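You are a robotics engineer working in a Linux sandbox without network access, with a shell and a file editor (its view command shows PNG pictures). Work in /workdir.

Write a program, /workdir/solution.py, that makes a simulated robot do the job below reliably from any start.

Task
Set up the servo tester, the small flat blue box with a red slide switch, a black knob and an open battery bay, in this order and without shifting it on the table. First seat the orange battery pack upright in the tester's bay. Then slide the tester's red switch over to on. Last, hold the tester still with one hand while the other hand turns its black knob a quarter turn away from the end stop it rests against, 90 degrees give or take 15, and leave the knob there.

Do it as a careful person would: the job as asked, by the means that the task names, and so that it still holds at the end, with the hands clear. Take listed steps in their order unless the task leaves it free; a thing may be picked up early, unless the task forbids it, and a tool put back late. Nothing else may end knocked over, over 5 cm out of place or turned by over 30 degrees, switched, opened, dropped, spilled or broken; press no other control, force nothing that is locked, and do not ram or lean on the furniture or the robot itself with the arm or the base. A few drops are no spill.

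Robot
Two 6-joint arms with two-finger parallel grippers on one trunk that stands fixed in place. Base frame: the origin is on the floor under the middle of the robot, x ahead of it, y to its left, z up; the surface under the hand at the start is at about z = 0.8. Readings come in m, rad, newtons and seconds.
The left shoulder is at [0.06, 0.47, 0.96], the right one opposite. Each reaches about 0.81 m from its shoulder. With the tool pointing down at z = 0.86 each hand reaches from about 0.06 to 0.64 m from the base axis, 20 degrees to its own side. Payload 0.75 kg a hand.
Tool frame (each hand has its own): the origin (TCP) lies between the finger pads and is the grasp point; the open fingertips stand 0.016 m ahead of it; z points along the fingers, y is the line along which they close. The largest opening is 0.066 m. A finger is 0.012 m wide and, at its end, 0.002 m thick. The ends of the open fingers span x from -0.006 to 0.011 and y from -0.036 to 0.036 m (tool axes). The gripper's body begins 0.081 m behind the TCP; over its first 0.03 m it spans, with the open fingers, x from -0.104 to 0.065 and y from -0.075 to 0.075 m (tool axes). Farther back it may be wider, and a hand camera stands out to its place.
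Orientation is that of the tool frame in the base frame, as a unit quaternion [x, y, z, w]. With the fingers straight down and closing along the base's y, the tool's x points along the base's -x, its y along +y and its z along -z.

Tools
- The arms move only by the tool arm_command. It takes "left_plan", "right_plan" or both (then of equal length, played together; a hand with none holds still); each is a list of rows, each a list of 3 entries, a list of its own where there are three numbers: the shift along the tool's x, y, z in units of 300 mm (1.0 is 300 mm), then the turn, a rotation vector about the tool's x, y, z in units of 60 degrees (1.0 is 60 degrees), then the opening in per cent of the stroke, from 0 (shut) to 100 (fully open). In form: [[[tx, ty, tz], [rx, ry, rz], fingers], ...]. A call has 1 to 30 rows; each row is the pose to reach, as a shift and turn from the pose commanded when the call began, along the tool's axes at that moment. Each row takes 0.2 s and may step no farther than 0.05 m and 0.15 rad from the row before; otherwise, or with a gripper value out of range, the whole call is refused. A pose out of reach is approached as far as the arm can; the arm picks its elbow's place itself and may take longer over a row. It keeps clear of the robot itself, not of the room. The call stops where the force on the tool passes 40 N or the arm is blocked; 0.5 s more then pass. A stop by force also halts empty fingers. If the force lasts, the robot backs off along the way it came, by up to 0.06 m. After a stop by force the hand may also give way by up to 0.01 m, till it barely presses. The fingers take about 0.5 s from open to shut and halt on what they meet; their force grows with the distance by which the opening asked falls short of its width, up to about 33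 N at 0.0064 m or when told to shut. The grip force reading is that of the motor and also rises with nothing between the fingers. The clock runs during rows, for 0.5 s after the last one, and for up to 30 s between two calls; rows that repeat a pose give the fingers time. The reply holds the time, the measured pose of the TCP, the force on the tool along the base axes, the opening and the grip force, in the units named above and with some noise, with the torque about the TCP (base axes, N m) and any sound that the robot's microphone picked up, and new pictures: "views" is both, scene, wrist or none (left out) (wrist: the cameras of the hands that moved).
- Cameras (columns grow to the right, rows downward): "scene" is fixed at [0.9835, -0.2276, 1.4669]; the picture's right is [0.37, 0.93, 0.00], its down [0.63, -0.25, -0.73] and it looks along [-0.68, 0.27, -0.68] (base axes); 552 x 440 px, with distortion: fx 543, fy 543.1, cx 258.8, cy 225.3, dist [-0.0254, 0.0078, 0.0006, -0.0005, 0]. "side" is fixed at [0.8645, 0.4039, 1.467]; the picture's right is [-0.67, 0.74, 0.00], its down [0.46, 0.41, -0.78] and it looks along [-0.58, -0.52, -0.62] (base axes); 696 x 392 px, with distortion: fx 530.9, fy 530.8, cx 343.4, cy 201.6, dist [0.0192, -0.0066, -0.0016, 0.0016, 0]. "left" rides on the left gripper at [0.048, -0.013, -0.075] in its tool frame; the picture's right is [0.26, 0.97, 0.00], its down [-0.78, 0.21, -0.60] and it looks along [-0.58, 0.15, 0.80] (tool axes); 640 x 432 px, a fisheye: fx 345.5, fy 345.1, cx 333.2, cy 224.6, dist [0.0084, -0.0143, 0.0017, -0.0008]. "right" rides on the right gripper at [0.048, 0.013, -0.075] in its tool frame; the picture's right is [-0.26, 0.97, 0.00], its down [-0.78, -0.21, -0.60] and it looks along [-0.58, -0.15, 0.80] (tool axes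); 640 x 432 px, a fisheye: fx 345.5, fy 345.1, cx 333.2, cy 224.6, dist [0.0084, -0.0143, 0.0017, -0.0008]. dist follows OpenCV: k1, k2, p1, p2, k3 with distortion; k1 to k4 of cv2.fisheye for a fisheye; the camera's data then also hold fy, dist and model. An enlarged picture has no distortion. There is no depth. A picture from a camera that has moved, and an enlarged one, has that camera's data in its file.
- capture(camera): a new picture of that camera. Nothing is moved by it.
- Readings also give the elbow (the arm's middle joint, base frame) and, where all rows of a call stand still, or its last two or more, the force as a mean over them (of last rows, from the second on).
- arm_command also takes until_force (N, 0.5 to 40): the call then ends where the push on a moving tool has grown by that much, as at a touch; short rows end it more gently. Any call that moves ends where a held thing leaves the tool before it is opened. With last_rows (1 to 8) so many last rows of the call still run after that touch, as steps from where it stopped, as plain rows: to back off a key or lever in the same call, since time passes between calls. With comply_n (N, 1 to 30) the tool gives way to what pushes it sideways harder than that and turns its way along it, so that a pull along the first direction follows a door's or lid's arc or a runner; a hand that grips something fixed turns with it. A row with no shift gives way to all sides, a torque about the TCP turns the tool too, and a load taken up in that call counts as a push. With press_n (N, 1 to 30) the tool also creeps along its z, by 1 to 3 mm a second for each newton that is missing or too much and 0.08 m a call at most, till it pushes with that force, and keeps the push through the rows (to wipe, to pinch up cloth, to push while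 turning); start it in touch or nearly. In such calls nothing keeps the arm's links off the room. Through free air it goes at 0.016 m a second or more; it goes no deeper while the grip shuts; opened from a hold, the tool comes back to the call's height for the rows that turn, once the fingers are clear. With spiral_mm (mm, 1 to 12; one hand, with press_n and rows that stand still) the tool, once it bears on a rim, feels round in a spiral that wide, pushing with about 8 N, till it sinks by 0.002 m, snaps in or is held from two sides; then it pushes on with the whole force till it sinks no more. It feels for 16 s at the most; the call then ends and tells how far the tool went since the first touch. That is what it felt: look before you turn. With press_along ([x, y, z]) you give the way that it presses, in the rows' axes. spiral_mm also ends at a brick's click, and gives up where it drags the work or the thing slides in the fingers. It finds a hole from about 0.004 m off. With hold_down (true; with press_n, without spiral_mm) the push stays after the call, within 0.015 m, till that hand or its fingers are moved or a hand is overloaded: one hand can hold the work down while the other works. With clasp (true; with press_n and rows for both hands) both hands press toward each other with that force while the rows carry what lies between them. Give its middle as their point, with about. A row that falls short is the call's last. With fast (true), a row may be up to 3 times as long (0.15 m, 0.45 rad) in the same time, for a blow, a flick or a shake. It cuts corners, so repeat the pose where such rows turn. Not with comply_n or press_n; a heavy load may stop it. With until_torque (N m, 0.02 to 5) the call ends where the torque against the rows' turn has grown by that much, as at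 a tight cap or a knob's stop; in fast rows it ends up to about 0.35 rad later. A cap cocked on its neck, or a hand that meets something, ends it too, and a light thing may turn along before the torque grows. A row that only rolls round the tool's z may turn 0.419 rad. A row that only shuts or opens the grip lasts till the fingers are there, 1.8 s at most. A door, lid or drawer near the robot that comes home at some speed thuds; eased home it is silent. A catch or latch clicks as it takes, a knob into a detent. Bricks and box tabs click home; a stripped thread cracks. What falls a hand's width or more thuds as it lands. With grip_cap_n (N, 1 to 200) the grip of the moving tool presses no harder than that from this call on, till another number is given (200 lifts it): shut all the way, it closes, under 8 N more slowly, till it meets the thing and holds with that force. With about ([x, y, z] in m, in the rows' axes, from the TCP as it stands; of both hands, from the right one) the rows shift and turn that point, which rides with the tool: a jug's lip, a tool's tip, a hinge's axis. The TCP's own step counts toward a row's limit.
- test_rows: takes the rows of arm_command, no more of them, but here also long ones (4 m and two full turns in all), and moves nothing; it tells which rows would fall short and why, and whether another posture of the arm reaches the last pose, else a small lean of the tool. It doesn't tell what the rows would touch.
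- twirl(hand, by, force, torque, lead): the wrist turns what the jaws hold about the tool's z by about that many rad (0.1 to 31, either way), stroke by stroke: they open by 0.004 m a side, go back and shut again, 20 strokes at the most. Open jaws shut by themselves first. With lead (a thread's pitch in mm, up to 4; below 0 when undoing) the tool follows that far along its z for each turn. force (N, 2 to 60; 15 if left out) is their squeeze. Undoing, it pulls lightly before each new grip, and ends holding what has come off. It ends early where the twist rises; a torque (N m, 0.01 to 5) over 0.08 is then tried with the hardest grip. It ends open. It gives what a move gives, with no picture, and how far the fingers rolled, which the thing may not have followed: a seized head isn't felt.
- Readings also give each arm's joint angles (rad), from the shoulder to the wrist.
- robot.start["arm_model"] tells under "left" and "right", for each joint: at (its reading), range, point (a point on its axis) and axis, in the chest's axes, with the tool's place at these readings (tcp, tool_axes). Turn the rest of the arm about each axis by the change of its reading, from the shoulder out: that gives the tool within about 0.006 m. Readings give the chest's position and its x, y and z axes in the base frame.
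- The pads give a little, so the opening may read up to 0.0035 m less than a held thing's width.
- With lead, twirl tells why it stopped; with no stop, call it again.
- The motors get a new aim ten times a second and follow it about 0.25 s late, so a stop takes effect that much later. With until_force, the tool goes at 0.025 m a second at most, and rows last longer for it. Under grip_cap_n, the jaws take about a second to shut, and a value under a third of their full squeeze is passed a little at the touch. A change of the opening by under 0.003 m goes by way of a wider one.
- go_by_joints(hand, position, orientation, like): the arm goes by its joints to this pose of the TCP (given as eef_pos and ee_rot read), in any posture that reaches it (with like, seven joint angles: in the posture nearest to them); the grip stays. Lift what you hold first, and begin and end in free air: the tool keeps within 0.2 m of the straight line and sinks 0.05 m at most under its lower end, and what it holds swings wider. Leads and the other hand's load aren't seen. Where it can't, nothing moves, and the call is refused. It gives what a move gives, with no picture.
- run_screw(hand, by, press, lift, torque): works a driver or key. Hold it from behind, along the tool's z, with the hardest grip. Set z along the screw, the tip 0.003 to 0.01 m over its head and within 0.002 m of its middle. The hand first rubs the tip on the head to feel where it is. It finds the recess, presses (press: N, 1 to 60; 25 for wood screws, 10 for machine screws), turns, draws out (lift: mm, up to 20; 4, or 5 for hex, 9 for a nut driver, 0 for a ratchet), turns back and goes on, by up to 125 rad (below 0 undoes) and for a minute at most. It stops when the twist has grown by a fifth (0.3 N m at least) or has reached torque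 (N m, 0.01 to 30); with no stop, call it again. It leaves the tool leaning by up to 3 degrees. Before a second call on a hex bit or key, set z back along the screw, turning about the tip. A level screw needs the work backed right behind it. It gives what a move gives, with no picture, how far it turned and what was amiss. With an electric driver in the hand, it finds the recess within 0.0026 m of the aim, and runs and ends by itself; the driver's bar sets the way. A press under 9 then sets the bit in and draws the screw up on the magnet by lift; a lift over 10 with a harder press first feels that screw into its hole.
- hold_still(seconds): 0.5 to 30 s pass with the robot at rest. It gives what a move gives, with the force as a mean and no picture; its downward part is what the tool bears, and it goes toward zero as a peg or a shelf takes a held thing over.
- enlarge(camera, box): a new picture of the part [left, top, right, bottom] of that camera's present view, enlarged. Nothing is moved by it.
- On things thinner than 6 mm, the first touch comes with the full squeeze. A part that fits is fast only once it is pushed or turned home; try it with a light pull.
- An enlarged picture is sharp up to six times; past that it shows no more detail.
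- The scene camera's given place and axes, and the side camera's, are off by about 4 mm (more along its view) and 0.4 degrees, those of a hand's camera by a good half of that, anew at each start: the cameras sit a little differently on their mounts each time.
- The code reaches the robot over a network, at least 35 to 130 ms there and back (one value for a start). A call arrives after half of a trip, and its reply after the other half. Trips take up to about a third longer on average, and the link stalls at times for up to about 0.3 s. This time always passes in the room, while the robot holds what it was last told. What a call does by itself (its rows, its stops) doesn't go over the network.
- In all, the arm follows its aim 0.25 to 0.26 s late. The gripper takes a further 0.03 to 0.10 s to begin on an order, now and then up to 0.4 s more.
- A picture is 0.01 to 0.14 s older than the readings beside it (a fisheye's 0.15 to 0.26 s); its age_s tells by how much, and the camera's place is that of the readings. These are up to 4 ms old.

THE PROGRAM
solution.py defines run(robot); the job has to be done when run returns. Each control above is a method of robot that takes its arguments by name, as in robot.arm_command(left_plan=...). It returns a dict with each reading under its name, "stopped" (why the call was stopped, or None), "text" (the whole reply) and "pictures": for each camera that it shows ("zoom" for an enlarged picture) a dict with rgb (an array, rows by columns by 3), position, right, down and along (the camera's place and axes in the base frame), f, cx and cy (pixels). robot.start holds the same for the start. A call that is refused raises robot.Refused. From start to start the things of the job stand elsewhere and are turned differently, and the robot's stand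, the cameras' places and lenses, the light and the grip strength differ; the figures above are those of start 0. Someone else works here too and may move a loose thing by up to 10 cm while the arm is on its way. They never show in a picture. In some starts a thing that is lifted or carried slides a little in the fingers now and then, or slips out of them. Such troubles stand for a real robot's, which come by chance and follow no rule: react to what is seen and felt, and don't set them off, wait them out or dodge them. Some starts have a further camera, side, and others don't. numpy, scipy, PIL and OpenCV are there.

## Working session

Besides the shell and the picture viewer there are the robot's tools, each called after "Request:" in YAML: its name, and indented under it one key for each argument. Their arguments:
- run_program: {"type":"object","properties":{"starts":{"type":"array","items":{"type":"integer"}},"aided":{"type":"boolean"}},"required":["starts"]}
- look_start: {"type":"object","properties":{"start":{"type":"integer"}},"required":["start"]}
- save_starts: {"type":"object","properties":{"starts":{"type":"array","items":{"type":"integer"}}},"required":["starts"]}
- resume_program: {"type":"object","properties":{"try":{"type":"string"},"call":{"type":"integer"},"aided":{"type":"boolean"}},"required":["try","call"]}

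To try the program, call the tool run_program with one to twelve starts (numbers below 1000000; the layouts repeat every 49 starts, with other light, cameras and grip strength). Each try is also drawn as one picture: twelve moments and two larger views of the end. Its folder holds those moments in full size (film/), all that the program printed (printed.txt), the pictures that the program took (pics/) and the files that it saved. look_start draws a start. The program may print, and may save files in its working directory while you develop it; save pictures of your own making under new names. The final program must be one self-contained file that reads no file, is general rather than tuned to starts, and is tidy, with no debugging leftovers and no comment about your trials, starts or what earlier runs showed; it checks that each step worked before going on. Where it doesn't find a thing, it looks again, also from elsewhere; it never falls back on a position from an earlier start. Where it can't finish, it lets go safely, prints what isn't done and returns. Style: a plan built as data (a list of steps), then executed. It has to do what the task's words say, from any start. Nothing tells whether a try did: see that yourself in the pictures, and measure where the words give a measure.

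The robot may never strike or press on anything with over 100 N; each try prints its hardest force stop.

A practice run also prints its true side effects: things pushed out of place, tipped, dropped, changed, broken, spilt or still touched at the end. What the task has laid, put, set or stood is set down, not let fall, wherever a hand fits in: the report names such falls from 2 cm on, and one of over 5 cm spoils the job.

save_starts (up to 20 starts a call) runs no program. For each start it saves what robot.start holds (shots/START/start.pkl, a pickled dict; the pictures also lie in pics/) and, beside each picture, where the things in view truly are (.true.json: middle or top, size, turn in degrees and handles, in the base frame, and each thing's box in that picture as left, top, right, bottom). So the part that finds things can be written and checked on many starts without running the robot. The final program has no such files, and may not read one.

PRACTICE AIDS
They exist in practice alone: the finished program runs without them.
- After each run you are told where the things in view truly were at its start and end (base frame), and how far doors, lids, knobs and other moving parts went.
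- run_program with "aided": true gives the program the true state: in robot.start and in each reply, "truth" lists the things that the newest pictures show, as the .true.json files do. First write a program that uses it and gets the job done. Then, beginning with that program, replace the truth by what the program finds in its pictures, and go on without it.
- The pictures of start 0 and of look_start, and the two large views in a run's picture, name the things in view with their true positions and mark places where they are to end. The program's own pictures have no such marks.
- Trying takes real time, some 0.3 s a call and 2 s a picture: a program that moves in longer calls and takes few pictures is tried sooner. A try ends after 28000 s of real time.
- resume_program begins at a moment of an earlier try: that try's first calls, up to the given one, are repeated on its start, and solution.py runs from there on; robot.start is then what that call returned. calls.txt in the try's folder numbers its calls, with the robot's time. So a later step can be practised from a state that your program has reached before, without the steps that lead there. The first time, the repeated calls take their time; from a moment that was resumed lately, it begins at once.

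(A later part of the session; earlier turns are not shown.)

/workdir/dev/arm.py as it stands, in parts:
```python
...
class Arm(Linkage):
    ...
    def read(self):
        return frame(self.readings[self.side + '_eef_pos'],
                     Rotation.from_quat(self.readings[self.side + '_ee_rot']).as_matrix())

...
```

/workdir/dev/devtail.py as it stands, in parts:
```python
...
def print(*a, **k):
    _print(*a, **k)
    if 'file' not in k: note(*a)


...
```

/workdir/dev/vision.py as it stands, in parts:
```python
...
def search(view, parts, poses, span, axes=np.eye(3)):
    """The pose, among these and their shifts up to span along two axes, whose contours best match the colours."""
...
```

Request:
run_program:
  starts: [63706,80035,85478,90921,107252,123556]
  aided: true

```text
start 63706: the program ran to its end; ended at 228 s after 136 calls; force stops 0; side effects: none; picture: runs/034_start63706/film.png
truly, at the start (base frame, m): battery pack middle [0.445, 0.236, 0.836], turned 107.0 degrees; servo tester bay top [0.427, 0.066, 0.822], turned -87.0 degrees; servo tester switch middle [0.381, 0.072, 0.825], slid to 0.0 (shut 0.0, open 0.012); servo tester middle [0.407, 0.027, 0.822], turned -87.0 degrees; servo tester knob middle [0.391, -0.008, 0.826], turned to -70.0 degrees (shut -70.0, open 70.0); extension lead plug middle [0.425, 0.028, 0.825], turned -87.0 degrees
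truly, at the end (base frame, m): battery pack middle [0.427, 0.067, 0.858], turned 93.0 degrees; servo tester bay top [0.427, 0.066, 0.822], turned -87.0 degrees; servo tester switch middle [0.381, 0.06, 0.825], slid to 0.012 (shut 0.0, open 0.012); servo tester middle [0.407, 0.027, 0.822], turned -87.0 degrees; servo tester knob middle [0.39, -0.008, 0.826], turned to 19.6 degrees (shut -70.0, open 70.0); extension lead plug middle [0.425, 0.028, 0.825], turned -87.0 degrees; hex driver middle [0.653, -0.58, 0.804], turned 164.0 degrees
truly, parts that move: servo tester switch slides from 0 (shut) to 12 (open) mm: 0 at the start, 0 to 12 on the way, 12 at the end; servo tester knob turns from -70 (shut) to 70 (open) degrees: -70 at the start, -70 to 19.6 on the way, 19.6 at the end; servo tester bay contact slides from 0 (shut) to 2 (open) mm: -0 at the start, -0 to 2.1 on the way, 2 at the end; throttle knob turns from -60 (shut) to 60 (open) degrees: -60 at the start, -60 to -60 on the way, -60 at the end; thrust stand arming switch slides from 0 (shut) to 12 (open) mm: 0 at the start, 0 to 0 on the way, 0 at the end
While trying to seat the battery pack in the bay: the battery pack is not where it was.
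All steps are done.
calls 136 pictures 67 clock 228.0

start 80035: the program ran to its end; ended at 216 s after 138 calls; force stops 0; side effects: none; picture: runs/034_start80035/film.png
truly, at the start (base frame, m): battery pack middle [0.423, 0.004, 0.836], turned 122.0 degrees; servo tester bay top [0.508, 0.051, 0.822], turned -22.0 degrees; servo tester switch middle [0.483, 0.012, 0.825], slid to 0.0 (shut 0.0, open 0.012); servo tester middle [0.535, 0.017, 0.822], turned -22.0 degrees; servo tester knob middle [0.56, -0.012, 0.826], turned to -70.0 degrees (shut -70.0, open 70.0); extension lead plug middle [0.542, 0.034, 0.825], turned -22.0 degrees; banana plug middle [0.694, -0.121, 0.803], turned 107.0 degrees
truly, at the end (base frame, m): battery pack middle [0.507, 0.05, 0.858], turned 157.0 degrees; servo tester bay top [0.507, 0.051, 0.822], turned -22.0 degrees; servo tester switch middle [0.494, 0.007, 0.825], slid to 0.012 (shut 0.0, open 0.012); servo tester middle [0.535, 0.017, 0.822], turned -22.0 degrees; servo tester knob middle [0.56, -0.012, 0.826], turned to 21.6 degrees (shut -70.0, open 70.0); extension lead plug middle [0.541, 0.034, 0.825], turned -22.0 degrees
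truly, parts that move: servo tester switch slides from 0 (shut) to 12 (open) mm: 0 at the start, 0 to 12 on the way, 12 at the end; servo tester knob turns from -70 (shut) to 70 (open) degrees: -70 at the start, -70 to 21.6 on the way, 21.6 at the end; servo tester bay contact slides from 0 (shut) to 2 (open) mm: -0 at the start, -0 to 2.1 on the way, 2 at the end; throttle knob turns from -60 (shut) to 60 (open) degrees: -60 at the start, -60 to -60 on the way, -60 at the end; thrust stand arming switch slides from 0 (shut) to 12 (open) mm: 0 at the start, 0 to 0 on the way, 0 at the end; thrust stand guard lid turns from 0 (shut) to 105 (open) degrees: -0 at the start, -0 to -0 on the way, -0 at the end; test propeller turns from 0 (shut) to 360 (open) degrees: 0 at the start, 0 to 0 on the way, 0 at the end
All steps are done.
calls 138 pictures 67 clock 215.9

start 85478: the program ran to its end; ended at 200 s after 114 calls; force stops 0; side effects: none; picture: runs/034_start85478/film.png
truly, at the start (base frame, m): battery pack middle [0.577, 0.19, 0.836], turned -16.0 degrees; servo tester bay top [0.466, 0.117, 0.822], turned -34.0 degrees; servo tester switch middle [0.433, 0.084, 0.825], slid to 0.0 (shut 0.0, open 0.012); servo tester middle [0.485, 0.078, 0.822], turned -34.0 degrees; servo tester knob middle [0.503, 0.044, 0.826], turned to -70.0 degrees (shut -70.0, open 70.0)
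truly, at the end (base frame, m): battery pack middle [0.466, 0.116, 0.858], turned -34.0 degrees; servo tester bay top [0.465, 0.118, 0.822], turned -34.0 degrees; servo tester switch middle [0.442, 0.077, 0.825], slid to 0.012 (shut 0.0, open 0.012); servo tester middle [0.484, 0.078, 0.822], turned -34.0 degrees; servo tester knob middle [0.502, 0.044, 0.826], turned to 21.2 degrees (shut -70.0, open 70.0); extension lead plug middle [0.494, 0.093, 0.825], turned -34.0 degrees
truly, parts that move: servo tester switch slides from 0 (shut) to 12 (open) mm: 0 at the start, 0 to 12 on the way, 12 at the end; servo tester knob turns from -70 (shut) to 70 (open) degrees: -70 at the start, -70 to 21.2 on the way, 21.2 at the end; servo tester bay contact slides from 0 (shut) to 2 (open) mm: -0 at the start, -0 to -0 on the way, -0 at the end; throttle knob turns from -60 (shut) to 60 (open) degrees: -60 at the start, -60 to -60 on the way, -60 at the end; thrust stand arming switch slides from 0 (shut) to 12 (open) mm: 0 at the start, 0 to 0 on the way, 0 at the end
All steps are done.
calls 114 pictures 50 clock 200.0

start 90921: the program ran to its end; ended at 382 s after 204 calls; force stops 0; side effects: none; picture: runs/034_start90921/film.png
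truly, at the start (base frame, m): battery pack middle [0.314, 0.1, 0.836], turned -167.0 degrees; servo tester bay top [0.459, 0.068, 0.822], turned 1.0 degrees; servo tester switch middle [0.451, 0.022, 0.825], slid to 0.0 (shut 0.0, open 0.012); servo tester middle [0.497, 0.047, 0.822], turned 1.0 degrees; servo tester knob middle [0.531, 0.029, 0.826], turned to -70.0 degrees (shut -70.0, open 70.0)
truly, at the end (base frame, m): battery pack middle [0.314, 0.101, 0.836], turned -164.0 degrees; servo tester bay top [0.459, 0.068, 0.822], turned 1.0 degrees; servo tester switch middle [0.451, 0.022, 0.825], slid to 0.0 (shut 0.0, open 0.012); servo tester middle [0.497, 0.047, 0.822], turned 1.0 degrees; servo tester knob middle [0.531, 0.029, 0.826], turned to -70.0 degrees (shut -70.0, open 70.0); servo tester bay contact middle [0.459, 0.068, 0.821], slid to -0.0 (shut 0.0, open 0.002); extension lead plug middle [0.497, 0.065, 0.825], turned 1.0 degrees
truly, parts that move: servo tester switch slides from 0 (shut) to 12 (open) mm: 0 at the start, 0 to 0 on the way, 0 at the end; servo tester knob turns from -70 (shut) to 70 (open) degrees: -70 at the start, -70 to -70 on the way, -70 at the end; servo tester bay contact slides from 0 (shut) to 2 (open) mm: -0 at the start, -0 to -0 on the way, -0 at the end; throttle knob turns from -60 (shut) to 60 (open) degrees: -60 at the start, -60 to -60 on the way, -60 at the end; thrust stand arming switch slides from 0 (shut) to 12 (open) mm: 0 at the start, 0 to 0 on the way, 0 at the end
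While trying to seat the battery pack in the bay: the battery pack is not where it was.
While trying to seat the battery pack in the bay: the fingers did not close on the battery pack.
While trying to seat the battery pack in the bay: the battery pack is not where it was.
While trying to seat the battery pack in the bay: the battery pack is not where it was.
While trying to seat the battery pack in the bay: the right hand does not get where it should.
While trying to seat the battery pack in the bay: the battery pack is not where it was.
While trying to seat the battery pack in the bay: the battery pack is not where it was.
While trying to seat the battery pack in the bay: the fingers did not close on the battery pack.
Not done: seat the battery pack in the bay; slide the switch to on; turn the knob a quarter turn while holding the tester.
calls 204 pictures 108 clock 382.0

start 107252: the program ran to its end; ended at 340 s after 204 calls; force stops 2, the hardest at 40 N; side effects: none; picture: runs/034_start107252/film.png
truly, at the start (base frame, m): battery pack middle [0.502, 0.099, 0.836], turned 172.0 degrees; servo tester bay top [0.42, -0.05, 0.822], turned 110.0 degrees; servo tester switch middle [0.466, -0.042, 0.825], slid to 0.0 (shut 0.0, open 0.012); servo tester middle [0.428, -0.007, 0.822], turned 110.0 degrees; servo tester knob middle [0.433, 0.031, 0.826], turned to -70.0 degrees (shut -70.0, open 70.0); extension lead plug middle [0.411, -0.013, 0.825], turned 110.0 degrees; servo extension lead middle [0.617, -0.029, 0.808]
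truly, at the end (base frame, m): battery pack middle [0.517, 0.106, 0.836], turned 177.0 degrees; servo tester bay top [0.42, -0.05, 0.822], turned 110.0 degrees; servo tester switch middle [0.466, -0.042, 0.825], slid to 0.0 (shut 0.0, open 0.012); servo tester middle [0.428, -0.007, 0.822], turned 110.0 degrees; servo tester knob middle [0.433, 0.031, 0.826], turned to -70.0 degrees (shut -70.0, open 70.0); servo tester bay contact middle [0.42, -0.05, 0.821], slid to -0.0 (shut 0.0, open 0.002); extension lead plug middle [0.411, -0.013, 0.825], turned 110.0 degrees
truly, parts that move: servo tester switch slides from 0 (shut) to 12 (open) mm: 0 at the start, 0 to 0 on the way, 0 at the end; servo tester knob turns from -70 (shut) to 70 (open) degrees: -70 at the start, -70 to -70 on the way, -70 at the end; servo tester bay contact slides from 0 (shut) to 2 (open) mm: -0 at the start, -0 to -0 on the way, -0 at the end; throttle knob turns from -60 (shut) to 60 (open) degrees: -60 at the start, -60 to -60 on the way, -60 at the end; thrust stand arming switch slides from 0 (shut) to 12 (open) mm: 0 at the start, 0 to 0 on the way, 0 at the end
While trying to seat the battery pack in the bay: the battery pack is not where it was.
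While trying to seat the battery pack in the bay: the battery pack is not in the hand as it should be.
While trying to seat the battery pack in the bay: the battery pack is not in the hand as it should be.
While trying to seat the battery pack in the bay: the battery pack does not go down.
While trying to seat the battery pack in the bay: the battery pack does not go down.
While trying to seat the battery pack in the bay: the battery pack is not in the hand as it should be.
While trying to seat the battery pack in the bay: the battery pack is not in the hand as it should be.
While trying to seat the battery pack in the bay: the battery pack is not in the hand as it should be.
Not done: seat the battery pack in the bay; slide the switch to on; turn the knob a quarter turn while holding the tester.
calls 204 pictures 117 clock 340.3

start 123556: the program ran to its end; ended at 252 s after 154 calls; force stops 0; side effects: none; picture: runs/034_start123556/film.png
truly, at the start (base frame, m): battery pack middle [0.58, 0.151, 0.836], turned -48.0 degrees; servo tester bay top [0.499, -0.119, 0.822], turned -139.0 degrees; servo tester switch middle [0.475, -0.079, 0.825], slid to 0.0 (shut 0.0, open 0.012); servo tester middle [0.456, -0.127, 0.822], turned -139.0 degrees; servo tester knob middle [0.418, -0.135, 0.826], turned to -70.0 degrees (shut -70.0, open 70.0); extension lead plug middle [0.468, -0.141, 0.825], turned -139.0 degrees
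truly, at the end (base frame, m): battery pack middle [0.5, -0.119, 0.858], turned -139.0 degrees; servo tester bay top [0.499, -0.119, 0.822], turned -139.0 degrees; servo tester switch middle [0.466, -0.087, 0.825], slid to 0.012 (shut 0.0, open 0.012); servo tester middle [0.456, -0.127, 0.822], turned -139.0 degrees; servo tester knob middle [0.418, -0.135, 0.826], turned to 20.0 degrees (shut -70.0, open 70.0); extension lead plug middle [0.468, -0.141, 0.825], turned -139.0 degrees
truly, parts that move: servo tester switch slides from 0 (shut) to 12 (open) mm: 0 at the start, 0 to 12 on the way, 12 at the end; servo tester knob turns from -70 (shut) to 70 (open) degrees: -70 at the start, -70 to 20 on the way, 20 at the end; servo tester bay contact slides from 0 (shut) to 2 (open) mm: -0 at the start, -0 to 2.1 on the way, 2 at the end; thrust stand arming switch slides from 0 (shut) to 12 (open) mm: 0 at the start, 0 to 0 on the way, 0 at the end; throttle knob turns from -60 (shut) to 60 (open) degrees: -60 at the start, -60 to -60 on the way, -60 at the end; thrust stand guard lid turns from 0 (shut) to 105 (open) degrees: -0 at the start, -0 to -0 on the way, -0 at the end; test propeller turns from 0 (shut) to 360 (open) degrees: 0 at the start, 0 to 0 on the way, 0 at the end
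All steps are done.
calls 154 pictures 71 clock 252.0
```

```bash
cd /workdir; for s in 90921 107252 63706; do echo "#### $s"; grep -E "^pack in|While|^sight|^track|^gripped|TRUTH|carry cost|^lowered" runs/034_start$s/notes.txt | cut -c1-230 | head -32; done
```

```text
#### 90921
pack in left 0.55 [335.7 140.7 817.0 | -78.1 63.1 78.1]
   TRUTH ry pack ([0.314, 0.1, 0.836], -167.0, 0);  switch 0.0;  tester ([0.497, 0.047, 0.822], 1.0, 0); er knob -70.0
carry cost 2.2 l tilt36 bank  0 bend0.86 lift1.10 > l tilt54 bank  0 bend1.37 lift0.83 width 0.022 at 6 seat
sight left ['0.70', '0.70'] [121 153] [-9.3 -4.9 -4.1 -2.1  1.5  0.3] surprise 2 sd [0.5 0.6 0.5] pack [-0.0 -0.0 -0.0 | 0.0 -0.0 0.0]
sight left ['0.00', '0.19'] [15 58] [ 0.7  1.3 -0.8  0.1 -0.3  0.3] surprise 1 sd [0.7 1.6 1.5] pack [0.0 20.3 16.9 | 0.5 -0.0 0.0]
While trying to seat the battery pack in the bay: the battery pack is not where it was.
   TRUTH ry pack ([0.314, 0.1, 0.836], -167.0, 0);  switch 0.0;  tester ([0.497, 0.047, 0.822], 1.0, 0); er knob -70.0
pack in left 0.53 [336.0 140.4 817.0 | -77.8 63.4 77.8]
   TRUTH ry pack ([0.314, 0.1, 0.836], -167.0, 0);  switch 0.0;  tester ([0.497, 0.047, 0.822], 1.0, 0); er knob -70.0
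carry cost 2.3 l tilt36 bank -0 bend0.90 lift1.07 > l tilt54 bank -0 bend1.38 lift0.84 width 0.022 at 6 seat
sight left ['0.72', '0.71'] [140 177] [-7.3 -5.1 -4.  -1.9  2.1  0.5] surprise 2 sd [0.5 0.9 0.9] pack [-0.0 -0.0 -0.0 | 0.0 -0.0 0.0]
sight left ['0.00', '0.39'] [25 44] [ 2.7  2.   0.1  1.1 -1.4  0.7] surprise 2 sd [2.  1.8 1.5] pack [-0.0 23.3 14.3 | 9.5 0.0 0.0]
sight left ['0.33', '0.33'] [28 64] [ 0.3  0.3  0.7  0.5 -0.2  0.2] surprise 0 sd [1.5 1.6 1.1] pack [-0.0 0.6 0.8 | -0.6 0.0 -0.0]
sight left ['0.34', '0.34'] [33 78] [ 0.4 -0.6 -0.8 -0.8  0.2 -0.3] surprise 1 sd [1.3 1.5 0.7] pack [0.0 1.5 -3.2 | 2.8 -0.0 0.0]
sight left ['0.34', '0.33'] [32 78] [ 0.1 -0.3  0.2 -0.3  0.2 -0.1] surprise 0 sd [1.3 1.4 0.7] pack [-0.0 0.7 -0.3 | 1.8 -0.0 0.0]
gripped 0.0314 0.022000000000000002 [0.8 -0.0 1.3 | 0.8 0.0 1.7]
While trying to seat the battery pack in the bay: the fingers did not close on the battery pack.
   TRUTH ry pack ([0.314, 0.1, 0.836], -167.0, 0);  switch 0.0;  tester ([0.497, 0.047, 0.822], 1.0, 0); er knob -70.0
pack in left 0.54 [330.6 122.9 836.0 | -0.0 0.0 106.6]
   TRUTH ry pack ([0.319, 0.103, 0.836], -165.0, 0);  switch 0.0;  tester ([0.497, 0.047, 0.822], 1.0, 0); er knob -70.0; contact -0.0
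carry cost 0.6 l tilt18 bank -0 bend1.73 lift0.50 > l tilt18 bank  0 bend0.95 lift0.91 width 0.022 at 6 seat
sight left ['0.76', '0.76'] [203 246] [-2.5 -6.9  1.1 -2.8 -0.4  0.9] surprise 2 sd [0.4 0.6 0.4] pack [-0.0 -0.0 0.0 | 0.0 -0.0 0.0]
sight left ['0.06', '0.24'] [24 78] [-0.2 -0.5 -0.1 -0.4  0.  -0.1] surprise 1 sd [1.  0.9 1.1] pack [-10.7 19.5 0.0 | 0.0 -0.0 -15.8]
While trying to seat the battery pack in the bay: the battery pack is not where it was.
   TRUTH ry pack ([0.319, 0.103, 0.836], -165.0, 0);  switch 0.0;  tester ([0.497, 0.047, 0.822], 1.0, 0); er knob -70.0; contact -0.0
pack in left 0.58 [330.7 122.7 836.0 | -0.0 0.0 105.2]
   TRUTH ry pack ([0.319, 0.103, 0.836], -165.0, 0);  switch 0.0;  tester ([0.497, 0.047, 0.822], 1.0, 0); er knob -70.0; contact -0.0
carry cost 0.7 l tilt12 bank  0 bend1.25 lift0.78 > l tilt12 bank -0 bend0.88 lift0.94 width 0.022 at 6 seat
sight left ['0.70', '0.70'] [168 219] [-1.5 -6.9  1.4 -2.4  0.3  0.9] surprise 2 sd [0.7 0.9 0.4] pack [-0.0 -0.0 0.0 | 0.0 0.0 0.0]
sight left ['0.00', '0.20'] [20 78] [-0.2 -0.5 -0.6 -1.  -0.2 -0. ] surprise 2 sd [0.8 1.  0.9] pack [-24.4 20.4 0.0 | -0.0 -0.0 -2.6]
While trying to seat the battery pack in the bay: the battery pack is not where it was.
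   TRUTH ry pack ([0.319, 0.103, 0.836], -165.0, 0);  switch 0.0;  tester ([0.497, 0.047, 0.822], 1.0, 0); er knob -70.0; contact -0.0
#### 107252
pack in left 0.43 [504.9 120.7 817.0 | -2.1 90.0 2.1]
   TRUTH ry pack ([0.502, 0.099, 0.836], 172.0, 0);  switch 0.0;  tester ([0.428, -0.007, 0.822], 110.0, 0); er knob -70.0
carry cost 4.3 l tilt15 bank -0 bend0.97 lift0.98 > l tilt15 bank -0 bend1.56 lift0.66 width 0.022 at 6 [0.36 0.12]
sight left ['0.26', '0.56'] [55 78] [-2.1  9.6  7.5 -0.6 -0.1 -1.1] surprise 3 sd [2.9 5.6 1.6] pack [-0.0 -6.4 12.4 | 8.1 -0.0 0.0]
sight left ['0.34', '0.34'] [33 78] [-1.4 -0.3 -1.2 -0.1 -1.4 -0.7] surprise 2 sd [1.2 2.6 1.3] pack [0.0 1.1 2.3 | -1.8 0.0 0.0]
sight left ['0.18', '0.18'] [18 78] [ 0.1 -1.1 -0.2  0.  -0.1  0.1] surprise 0 sd [1.2 2.  1.4] pack [-0.0 2.1 1.6 | -4.2 0.0 0.0]
While trying to seat the battery pack in the bay: the battery pack is not where it was.
   TRUTH ry pack ([0.502, 0.099, 0.836], 172.0, 0);  switch 0.0;  tester ([0.428, -0.007, 0.822], 110.0, 0); er knob -70.0; contact -0.0
pack in left 0.44 [505.5 121.4 817.0 | 126.8 1.0 -126.8]
   TRUTH ry pack ([0.502, 0.099, 0.836], 172.0, 0);  switch 0.0;  tester ([0.428, -0.007, 0.822], 110.0, 0); er knob -70.0
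carry cost 4.5 l tilt15 bank -0 bend1.01 lift0.96 > l tilt15 bank -0 bend1.17 lift0.88 width 0.022 at 6 [0.36 0.12]
sight left ['0.00', '0.31'] [30 78] [ 16.7   2.4 -24.2   0.1   0.4   1.5] surprise 7 sd [5.7 3.9 3.4] pack [0.0 10.7 -4.4 | -3.3 0.0 0.0]
sight left ['0.40', '0.28'] [21 55] [-26.7   2.3  15.1  -4.    1.8   1.9] surprise 42 sd [1.5 1.  1.6] pack [-0.0 0.5 6.2 | 1.1 -0.0 -0.0]
sight left ['0.42', '0.42'] [41 78] [-0.5 -0.4 -0.8  0.2  0.  -0.1] surprise 0 sd [1.7 1.4 1. ] pack [0.0 0.8 0.1 | -0.1 0.0 -0.0]
gripped 0.0209 0.022000000000000002 [-1.0 -0.2 1.4 | 0.2 -0.1 0.2]
track [24, 36, 35, 35, 36, 38, 35, 31, 32, 29, 29, 35, 9, 26, 14, 21, 19, 2, 20, 29, 14] [[37, 57], [1, 53], [0, 24]] tester [[0, 117], [78, 106], [105, 113]] [-5.9 0.2 3.8 | 0.3 8.2 -1.8] sd [1.  1.7 1.8 1.2 1.3 1.6] view [-0.3 -
While trying to seat the battery pack in the bay: the battery pack is not in the hand as it should be.
   TRUTH ry pack ([0.342, 0.127, 0.866], -93.0, 11);  switch 0.0;  tester ([0.428, -0.007, 0.822], 110.0, 0); er knob -70.0
   TRUTH ry pack ([0.314, 0.355, 1.013], -27.0, 41);  switch 0.0;  tester ([0.428, -0.007, 0.822], 110.0, 0); er knob -70.0; contact -0.0
carry cost 4.1 l tilt15 bank -0 bend1.00 lift0.97 > l tilt15 bank -0 bend1.24 lift0.84 width 0.022 at 5 [0.36 0.12]
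track [48, 49, 31, 41, 35, 38, 57, 58, 38, 56, 56, 44, 47, 67, 31, 27, 34, 29, 33, 33, 33] [[29, 44], [23, 50], [15, 68]] tester [[22, 29], [115, 147], [98, 103]] [-9.3 3.4 -4.2 | -1.7 -10.7 -5.2] sd [0.5 0.6 0.9 2.  1.1 0.8] view
track [42, 41, 45, 42, 49, 46, 49, 43, 47, 37, 47, 44, 49, 37, 39, 38, 40, 39, 39, 41, 38] [[30, 48], [18, 52], [1, 45]] tester [[6, 17], [120, 160], [136, 154]] [2.7 0.8 -2.5 | -0.2 -0.6 -0.7] sd [0.5 0.5 1.1 2.5 1.2 1.1] view [ 
While trying to seat the battery pack in the bay: the battery pack is not in the hand as it should be.
   TRUTH ry pack ([0.364, 0.127, 0.836], -111.0, 0);  switch 0.0;  tester ([0.428, -0.007, 0.822], 110.0, 0); er knob -70.0
   TRUTH ry pack ([0.321, 0.357, 0.986], -25.0, 31);  switch 0.0;  tester ([0.428, -0.007, 0.822], 110.0, 0); er knob -70.0; contact -0.0
carry cost 4.5 l tilt13 bank  4 bend1.27 lift0.74 > l tilt13 bank  4 bend1.22 lift0.82 width 0.022 at 3 [0.36 0.12]
track [60, 60, 27, 61, 60, 60, 44, 45, 47, 40, 32, 46, 37, 26, 41, 22, 26, 21, 30, 27, 30] [[33, 45], [3, 13], [25, 65]] tester [[174, 245], [79, 111], [96, 97]] [-1.9 -3.8 -2.9 | -1.1 -5.3 3.2] sd [0.2 0.4 0.6 0.7 1.  0.6] view [
track [45, 41, 44, 43, 43, 43, 32, 26, 44, 18, 18, 33, 26, 16, 29, 20, 18, 30, 23, 29, 34] [[24, 45], [1, 10], [20, 67]] tester [[182, 247], [57, 83], [125, 131]] [0.2 -0.0 -0.0 | 0.5 12.5 0.9] sd [0.2 0.4 0.6 1.1 1.1 0.8] view [-
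lowered [-4.2 -1.7 -24.9 | 2.9 2.2 -0.2] [ 7.2 -1.6 24.3]
While trying to seat the battery pack in the bay: the battery pack does not go down.
   TRUTH ry pack ([0.348, 0.106, 0.836], 26.0, 1);  switch 0.0;  tester ([0.428, -0.007, 0.822], 110.0, 0); er knob -70.0; contact -0.0
   TRUTH ry pack ([0.314, 0.356, 0.986], -23.0, 18);  switch 0.0;  tester ([0.428, -0.007, 0.822], 110.0, 0); er knob -70.0; contact -0.0
#### 63706
pack in left 0.43 [434.3 222.5 836.0 | -0.0 0.0 137.0]
   TRUTH ry pack ([0.445, 0.236, 0.836], 107.0, 0);  switch 0.0;  tester ([0.407, 0.027, 0.822], -87.0, 0); er knob -70.0; contact -0.0
carry cost 0.3 l tilt 6 bank -0 bend1.52 lift0.61 > l tilt 6 bank -0 bend0.95 lift0.89 width 0.022 at 6 seat
sight left ['0.83', '0.83'] [246 278] [-3.3  7.8 -1.3  2.1  0.6 -1.1] surprise 1 sd [0.6 0.5 0.3] pack [-0.0 -0.0 -0.0 | 0.0 -0.0 0.0]
sight left ['0.01', '0.63'] [62 78] [ 1.4 -0.1  1.   0.1 -0.1 -0. ] surprise 1 sd [0.7 0.8 0.7] pack [7.0 -16.1 -0.0 | -0.0 -0.0 -28.8]
While trying to seat the battery pack in the bay: the battery pack is not where it was.
   TRUTH ry pack ([0.445, 0.236, 0.836], 107.0, 0);  switch 0.0;  tester ([0.407, 0.027, 0.822], -87.0, 0); er knob -70.0; contact -0.0
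pack in left 0.45 [437.1 223.1 836.0 | -0.0 0.0 110.2]
   TRUTH ry pack ([0.445, 0.236, 0.836], 107.0, 0);  switch 0.0;  tester ([0.407, 0.027, 0.822], -87.0, 0); er knob -70.0; contact -0.0
carry cost 0.3 l tilt 6 bank  0 bend1.49 lift0.63 > l tilt 6 bank -0 bend0.95 lift0.89 width 0.022 at 6 seat
sight left ['0.84', '0.84'] [253 281] [-2.8  7.4 -0.9  2.2  0.5 -1.1] surprise 1 sd [0.6 0.5 0.3] pack [-0.0 -0.0 -0.0 | 0.0 -0.0 0.0]
sight left ['0.14', '0.52'] [51 78] [ 1.6 -0.2  0.5  0.   0.  -0.1] surprise 1 sd [0.8 0.7 0.8] pack [13.4 -9.0 -0.0 | -0.0 -0.0 0.3]
sight left ['0.74', '0.74'] [73 78] [ 0.8  0.2 -0.3  0.1  0.2  0.1] surprise 1 sd [0.7 0.8 0.5] pack [-0.1 -0.1 -0.0 | -0.0 0.0 -2.2]
sight left ['0.74', '0.74'] [73 78] [ 0.  -0.1 -0.1 -0.1  0.1  0. ] surprise 0 sd [0.6 0.9 0.4] pack [0.2 -0.2 0.0 | -0.0 -0.0 -0.4]
gripped 0.0212 0.022 [-0.3 0.1 -1.0 | 0.0 -0.1 -0.6]
track [120, 121, 124, 124, 115, 125] [[44, 70], [49, 69], [32, 45]] tester [[122, 141], [171, 205], [302, 332]] [0.2 0.1 1.0 | 0.5 -0.0 -0.6] sd [0.2 0.3 0.3 0.5 0.4 0.6] view [-0.  -0.   0.5 -0.1  0.1 -0.1]
track [123, 120, 121, 121, 119, 121, 122, 120, 121, 121, 118, 52, 59, 64, 64, 62, 65, 60, 62, 61, 62] [[41, 70], [46, 69], [36, 48]] tester [[108, 121], [230, 261], [281, 314]] [0.3 -0.2 -0.2 | -0.6 0.5 0.9] sd [0.2 0.2 0.3 0.5 0.
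lowered [0.5 -0.4 -1.7 | -0.2 0.1 -0.1] [-0.4  0.7  1.7]
lowered [0.2 -0.0 -1.1 | -0.3 0.1 -0.1] [-0.1  0.3  1. ]
   TRUTH ry pack ([0.427, 0.067, 0.858], 93.0, 0);  switch 0.0;  tester ([0.407, 0.027, 0.822], -87.0, 0); er knob -70.0
sight left ['0.82', '0.82'] [161 177] [-0.3  0.2 -0.3  0.   0.1 -0. ] surprise 1 sd [0.4 0.4 0.4] pack [0.0 0.0 -0.0 | 0.0 0.0 -0.0]
sight left ['0.82', '0.82'] [93 94] [-0.1 -0.4 -0.2  0.  -0.  -0.1] surprise 1 sd [0.2 0.3 0.4] pack [0.0 0.0 -0.0 | 0.0 0.0 -0.0]
   TRUTH ry pack ([0.427, 0.067, 0.858], 93.0, 0);  switch 0.012;  tester ([0.407, 0.027, 0.822], -87.0, 0); er knob -70.0
sight right ['0.80', '0.80'] [163 183] [ 3.2 -0.2 -2.4 -4.3 -2.4  3.7] surprise 11 sd [1.7 2.  0.8] pack [0.0 0.0 0.0 | 0.0 -0.0 0.0]
sight left ['0.48', '0.48'] [ 91 170] [ 0.1  0.5  0.4  0.1 -0.1  0. ] surprise 0 sd [0.6 0.5 0.7] pack [0.0 0.0 0.0 | 0.0 -0.0 0.0]
sight left ['0.56', '0.56'] [115 186] [-0.3 -0.7  0.1  0.  -0.   0. ] surprise 1 sd [0.3 0.3 0.4] pack [0.0 0.0 0.0 | 0.0 -0.0 0.0]
sight right ['0.80', '0.80'] [197 226] [-2.6  0.4 -2.3 -0.3 -0.4 -0.1] surprise 7 sd [0.7 0.5 0.3] pack [0.0 0.0 0.0 | 0.0 -0.0 0.0]
sight right ['0.80', '0.80'] [205 235] [ 0.6  0.7 -0.4  0.  -0.1  0.1] surprise 2 sd [0.2 0.1 0.2] pack [0.0 0.0 0.0 | 0.0 -0.0 0.0]
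sight right ['0.80', '0.80'] [222 256] [-0.   0.3  0.1  0.  -0.1 -0. ] surprise 0 sd [0.2 0.1 0.2] pack [-0.0 0.0 0.0 | 0.0 -0.0 -0.0]
   TRUTH ry pack ([0.427, 0.067, 0.858], 93.0, 0);  switch 0.012;  tester ([0.407, 0.027, 0.822], -87.0, 0); er knob 19.6
   TRUTH ry pack ([0.427, 0.067, 0.858], 93.0, 0);  switch 0.012;  tester ([0.407, 0.027, 0.822], -87.0, 0); er knob 19.6
```

```bash
cd /workdir; python3 - <<'E'
import glob,re,numpy as np
rows=[]
for d in sorted(glob.glob('runs/0[23]*')):
    if d[5:8]<'022' or d[5:8]=='034': continue
    try: L=open(d+'/notes.txt').read().split('\n')
    except: continue
    state=0;qs=[];found=None
    for l in L:
        if l.startswith('pack in'): found=l
        if l.startswith('carry cost'): state=1;qs=[];seat=l.endswith('seat');skip=seat
        elif state and l.startswith('sight'):
            m=re.match(r"sight \w+ \['([\d.]+)', '([\d.]+)'\] \[ *(\d+) +(\d+)\]",l)
            if m:
                if skip and 'pack [' in l and re.search(r'pack \[-?0.0 -?0.0 -?0.0 \| -?0.0 -?0.0 -?0.0\]',l): continue
                qs.append((max(float(m[1]),float(m[2])),int(m[4])))
        elif state and (l.startswith('gripped') or l.startswith('While') or l.startswith('track')):
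            if qs: rows.append((d[5:],l[:7],qs,found))
            state=0
ok=[r for r in rows if r[1]=='gripped']
print(len(rows),len(ok))
m=np.array([min(q for q,_ in r[2]) for r in ok]); print(np.percentile(m,[0,2,5,10,25,50,90]))
for r in sorted(ok,key=lambda r:min(q for q,_ in r[2]))[:14]: print(r)
print()
for r in rows:
    if r[1]!='gripped': print(r)
f=np.array([float(r[3].split()[3]) for r in ok]); print(np.percentile(f,[0,2,5,10,25,50,90]))
E
```

```text
138 138
[0.36   0.4148 0.45   0.48   0.5425 0.61   0.73  ]
('030_start123456', 'gripped', [(0.68, 78), (0.49, 78), (0.38, 78), (0.36, 78)], 'pack in scene 0.63 [489.9 133.5 836.0 | -0.0 0.0 30.0]')
('026_start2022', 'gripped', [(0.65, 78), (0.52, 78), (0.38, 78), (0.42, 78)], 'pack in scene 0.62 [488.1 199.9 836.0 | -0.0 0.0 -15.1]')
('023_start510', 'gripped', [(0.61, 78), (0.54, 78), (0.4, 78)], 'pack in scene 0.69 [359.1 -2.7 811.0 | 77.8 53.9 53.9]')
('027_start3008', 'gripped', [(0.53, 78), (0.49, 78), (0.42, 78)], 'pack in scene 0.66 [345.6 70.0 836.0 | 0.0 -0.0 97.0]')
('027_start3016', 'gripped', [(0.78, 78), (0.8, 78), (0.42, 78)], 'pack in scene 0.66 [358.6 0.7 836.0 | -0.0 0.0 106.3]')
('029_start308', 'gripped', [(0.55, 78), (0.49, 78), (0.43, 78)], 'pack in scene 0.66 [515.8 264.1 836.0 | 0.0 0.0 25.6]')
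('024_start1018', 'gripped', [(0.65, 78), (0.53, 78), (0.45, 78)], 'pack in scene 0.58 [359.7 -0.3 836.0 | -0.0 0.0 45.8]')
('026_start1018', 'gripped', [(0.66, 78), (0.53, 78), (0.45, 78)], 'pack in scene 0.58 [359.8 0.4 836.0 | 0.0 0.0 46.3]')
('027_start3004', 'gripped', [(0.62, 78), (0.48, 78), (0.48, 78), (0.45, 78)], 'pack in scene 0.71 [338.8 262.6 836.0 | 0.0 0.0 89.3]')
('033_start123556', 'gripped', [(0.54, 78), (0.45, 78), (0.48, 78)], 'pack in scene 0.67 [361.6 -1.3 836.0 | 0.0 0.0 89.9]')
('024_start980035', 'gripped', [(0.62, 78), (0.53, 78), (0.46, 78)], 'pack in scene 0.65 [359.8 2.2 836.0 | 0.0 0.0 43.7]')
('023_start51', 'gripped', [(0.8, 78), (0.62, 78), (0.47, 78)], 'pack in scene 0.55 [395.4 137.2 836.0 | -0.0 0.0 95.1]')
('033_start80035', 'gripped', [(0.71, 78), (0.7, 78), (0.47, 78)], 'pack in scene 0.69 [425.6 1.5 836.0 | -0.0 0.0 123.0]')
('027_start3002', 'gripped', [(0.77, 78), (0.48, 78), (0.52, 78), (0.5, 78)], 'pack in scene 0.64 [497.3 206.2 836.0 | 0.0 -0.0 -12.2]')

[0.06   0.1518 0.2985 0.53   0.62   0.65   0.7   ]
```

```bash
cd /workdir; grep -h "While" runs/0{1,2}*/printed.txt runs/03[0-3]*/printed.txt | sort | uniq -c | sort -rn; grep -l "not where it was" runs/0{1,2}*/printed.txt runs/03[0-3]*/printed.txt; grep -il "someone\|moved by" runs/*/*.txt | head
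```

```text
     13 While trying to seat the battery pack in the bay: the battery pack has slipped out of the fingers.
     13 While trying to seat the battery pack in the bay: no hand can bring the battery pack from where it is to the bay.
      8 While trying to turn the knob a quarter turn while holding the tester: the left hand does not see the tester where it should.
      8 While trying to seat the battery pack in the bay: the battery pack is not in the hand as it should be.
      7 While trying to turn the knob a quarter turn while holding the tester: the two hands cannot both reach the tester.
      5 While trying to seat the battery pack in the bay: the battery pack does not go down.
      3 While trying to turn the knob a quarter turn while holding the tester: the tester is not where it was.
      1 While trying to turn the knob a quarter turn while holding the tester: the right hand does not get where it should.
      1 While trying to turn the knob a quarter turn while holding the tester: the right hand does not get down to its place.
      1 While trying to turn the knob a quarter turn while holding the tester: the holding hand has missed the tester.
      1 While trying to seat the battery pack in the bay: the battery pack is not where it was.
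runs/013_start1/printed.txt
runs/013_start15/printed.txt
runs/014_start13/printed.txt
```

```bash
cd /workdir; grep -h "not where it was" runs/013_start1/printed.txt runs/013_start15/printed.txt runs/014_start13/printed.txt; python3 - <<'E'
import glob,pickle,numpy as np,os,gc
for d in sorted(glob.glob('runs/0*')):
    if d[5:8]<'020': continue
    try: L=open(d+'/notes.txt').read().split('\n')
    except: continue
    # position found vs position at first grip, from the sight lines
    import re
    first=None
    for l in L:
        if l.startswith('gripped'): break
        m=re.search(r'^sight.*pack \[([-\d.]+) ([-\d.]+) ([-\d.]+) \| ([-\d.]+) ([-\d.]+) ([-\d.]+)\]',l)
        if m and np.hypot(float(m[1]),float(m[2]))>7: print(d,l[:40],m.groups())
E
```

```text
While trying to turn the knob a quarter turn while holding the tester: the tester is not where it was.
While trying to turn the knob a quarter turn while holding the tester: the tester is not where it was.
While trying to turn the knob a quarter turn while holding the tester: the tester is not where it was.
While trying to seat the battery pack in the bay: the battery pack is not where it was.
runs/027_start3004 sight left ['0.62', '0.59'] [58 78] [-5. ('-9.3', '3.2', '0.0', '-0.0', '-0.0', '-3.6')
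runs/030_start999999 sight left ['0.73', '0.73'] [72 78] [12. ('0.1', '-7.1', '-0.0', '-0.0', '0.0', '-1.9')
runs/034_start107252 sight left ['0.00', '0.31'] [30 78] [ 16 ('0.0', '10.7', '-4.4', '-3.3', '0.0', '0.0')
runs/034_start123556 sight left ['0.00', '0.60'] [56 74] [15. ('8.2', '7.9', '-0.0', '-0.0', '0.0', '3.4')
runs/034_start63706 sight left ['0.01', '0.63'] [62 78] [ 1. ('7.0', '-16.1', '-0.0', '-0.0', '-0.0', '-28.8')
runs/034_start63706 sight left ['0.14', '0.52'] [51 78] [ 1. ('13.4', '-9.0', '-0.0', '-0.0', '-0.0', '0.3')
runs/034_start80035 sight left ['0.80', '0.80'] [78 78] [-0. ('7.4', '-8.8', '-0.0', '0.0', '-0.0', '5.3')
runs/034_start85478 sight left ['0.52', '0.52'] [51 78] [-0. ('14.1', '-4.6', '-0.0', '-0.0', '-0.0', '-7.0')
runs/034_start90921 sight left ['0.00', '0.19'] [15 58] [ 0. ('0.0', '20.3', '16.9', '0.5', '-0.0', '0.0')
runs/034_start90921 sight left ['0.00', '0.39'] [25 44] [ 2. ('-0.0', '23.3', '14.3', '9.5', '0.0', '0.0')
```

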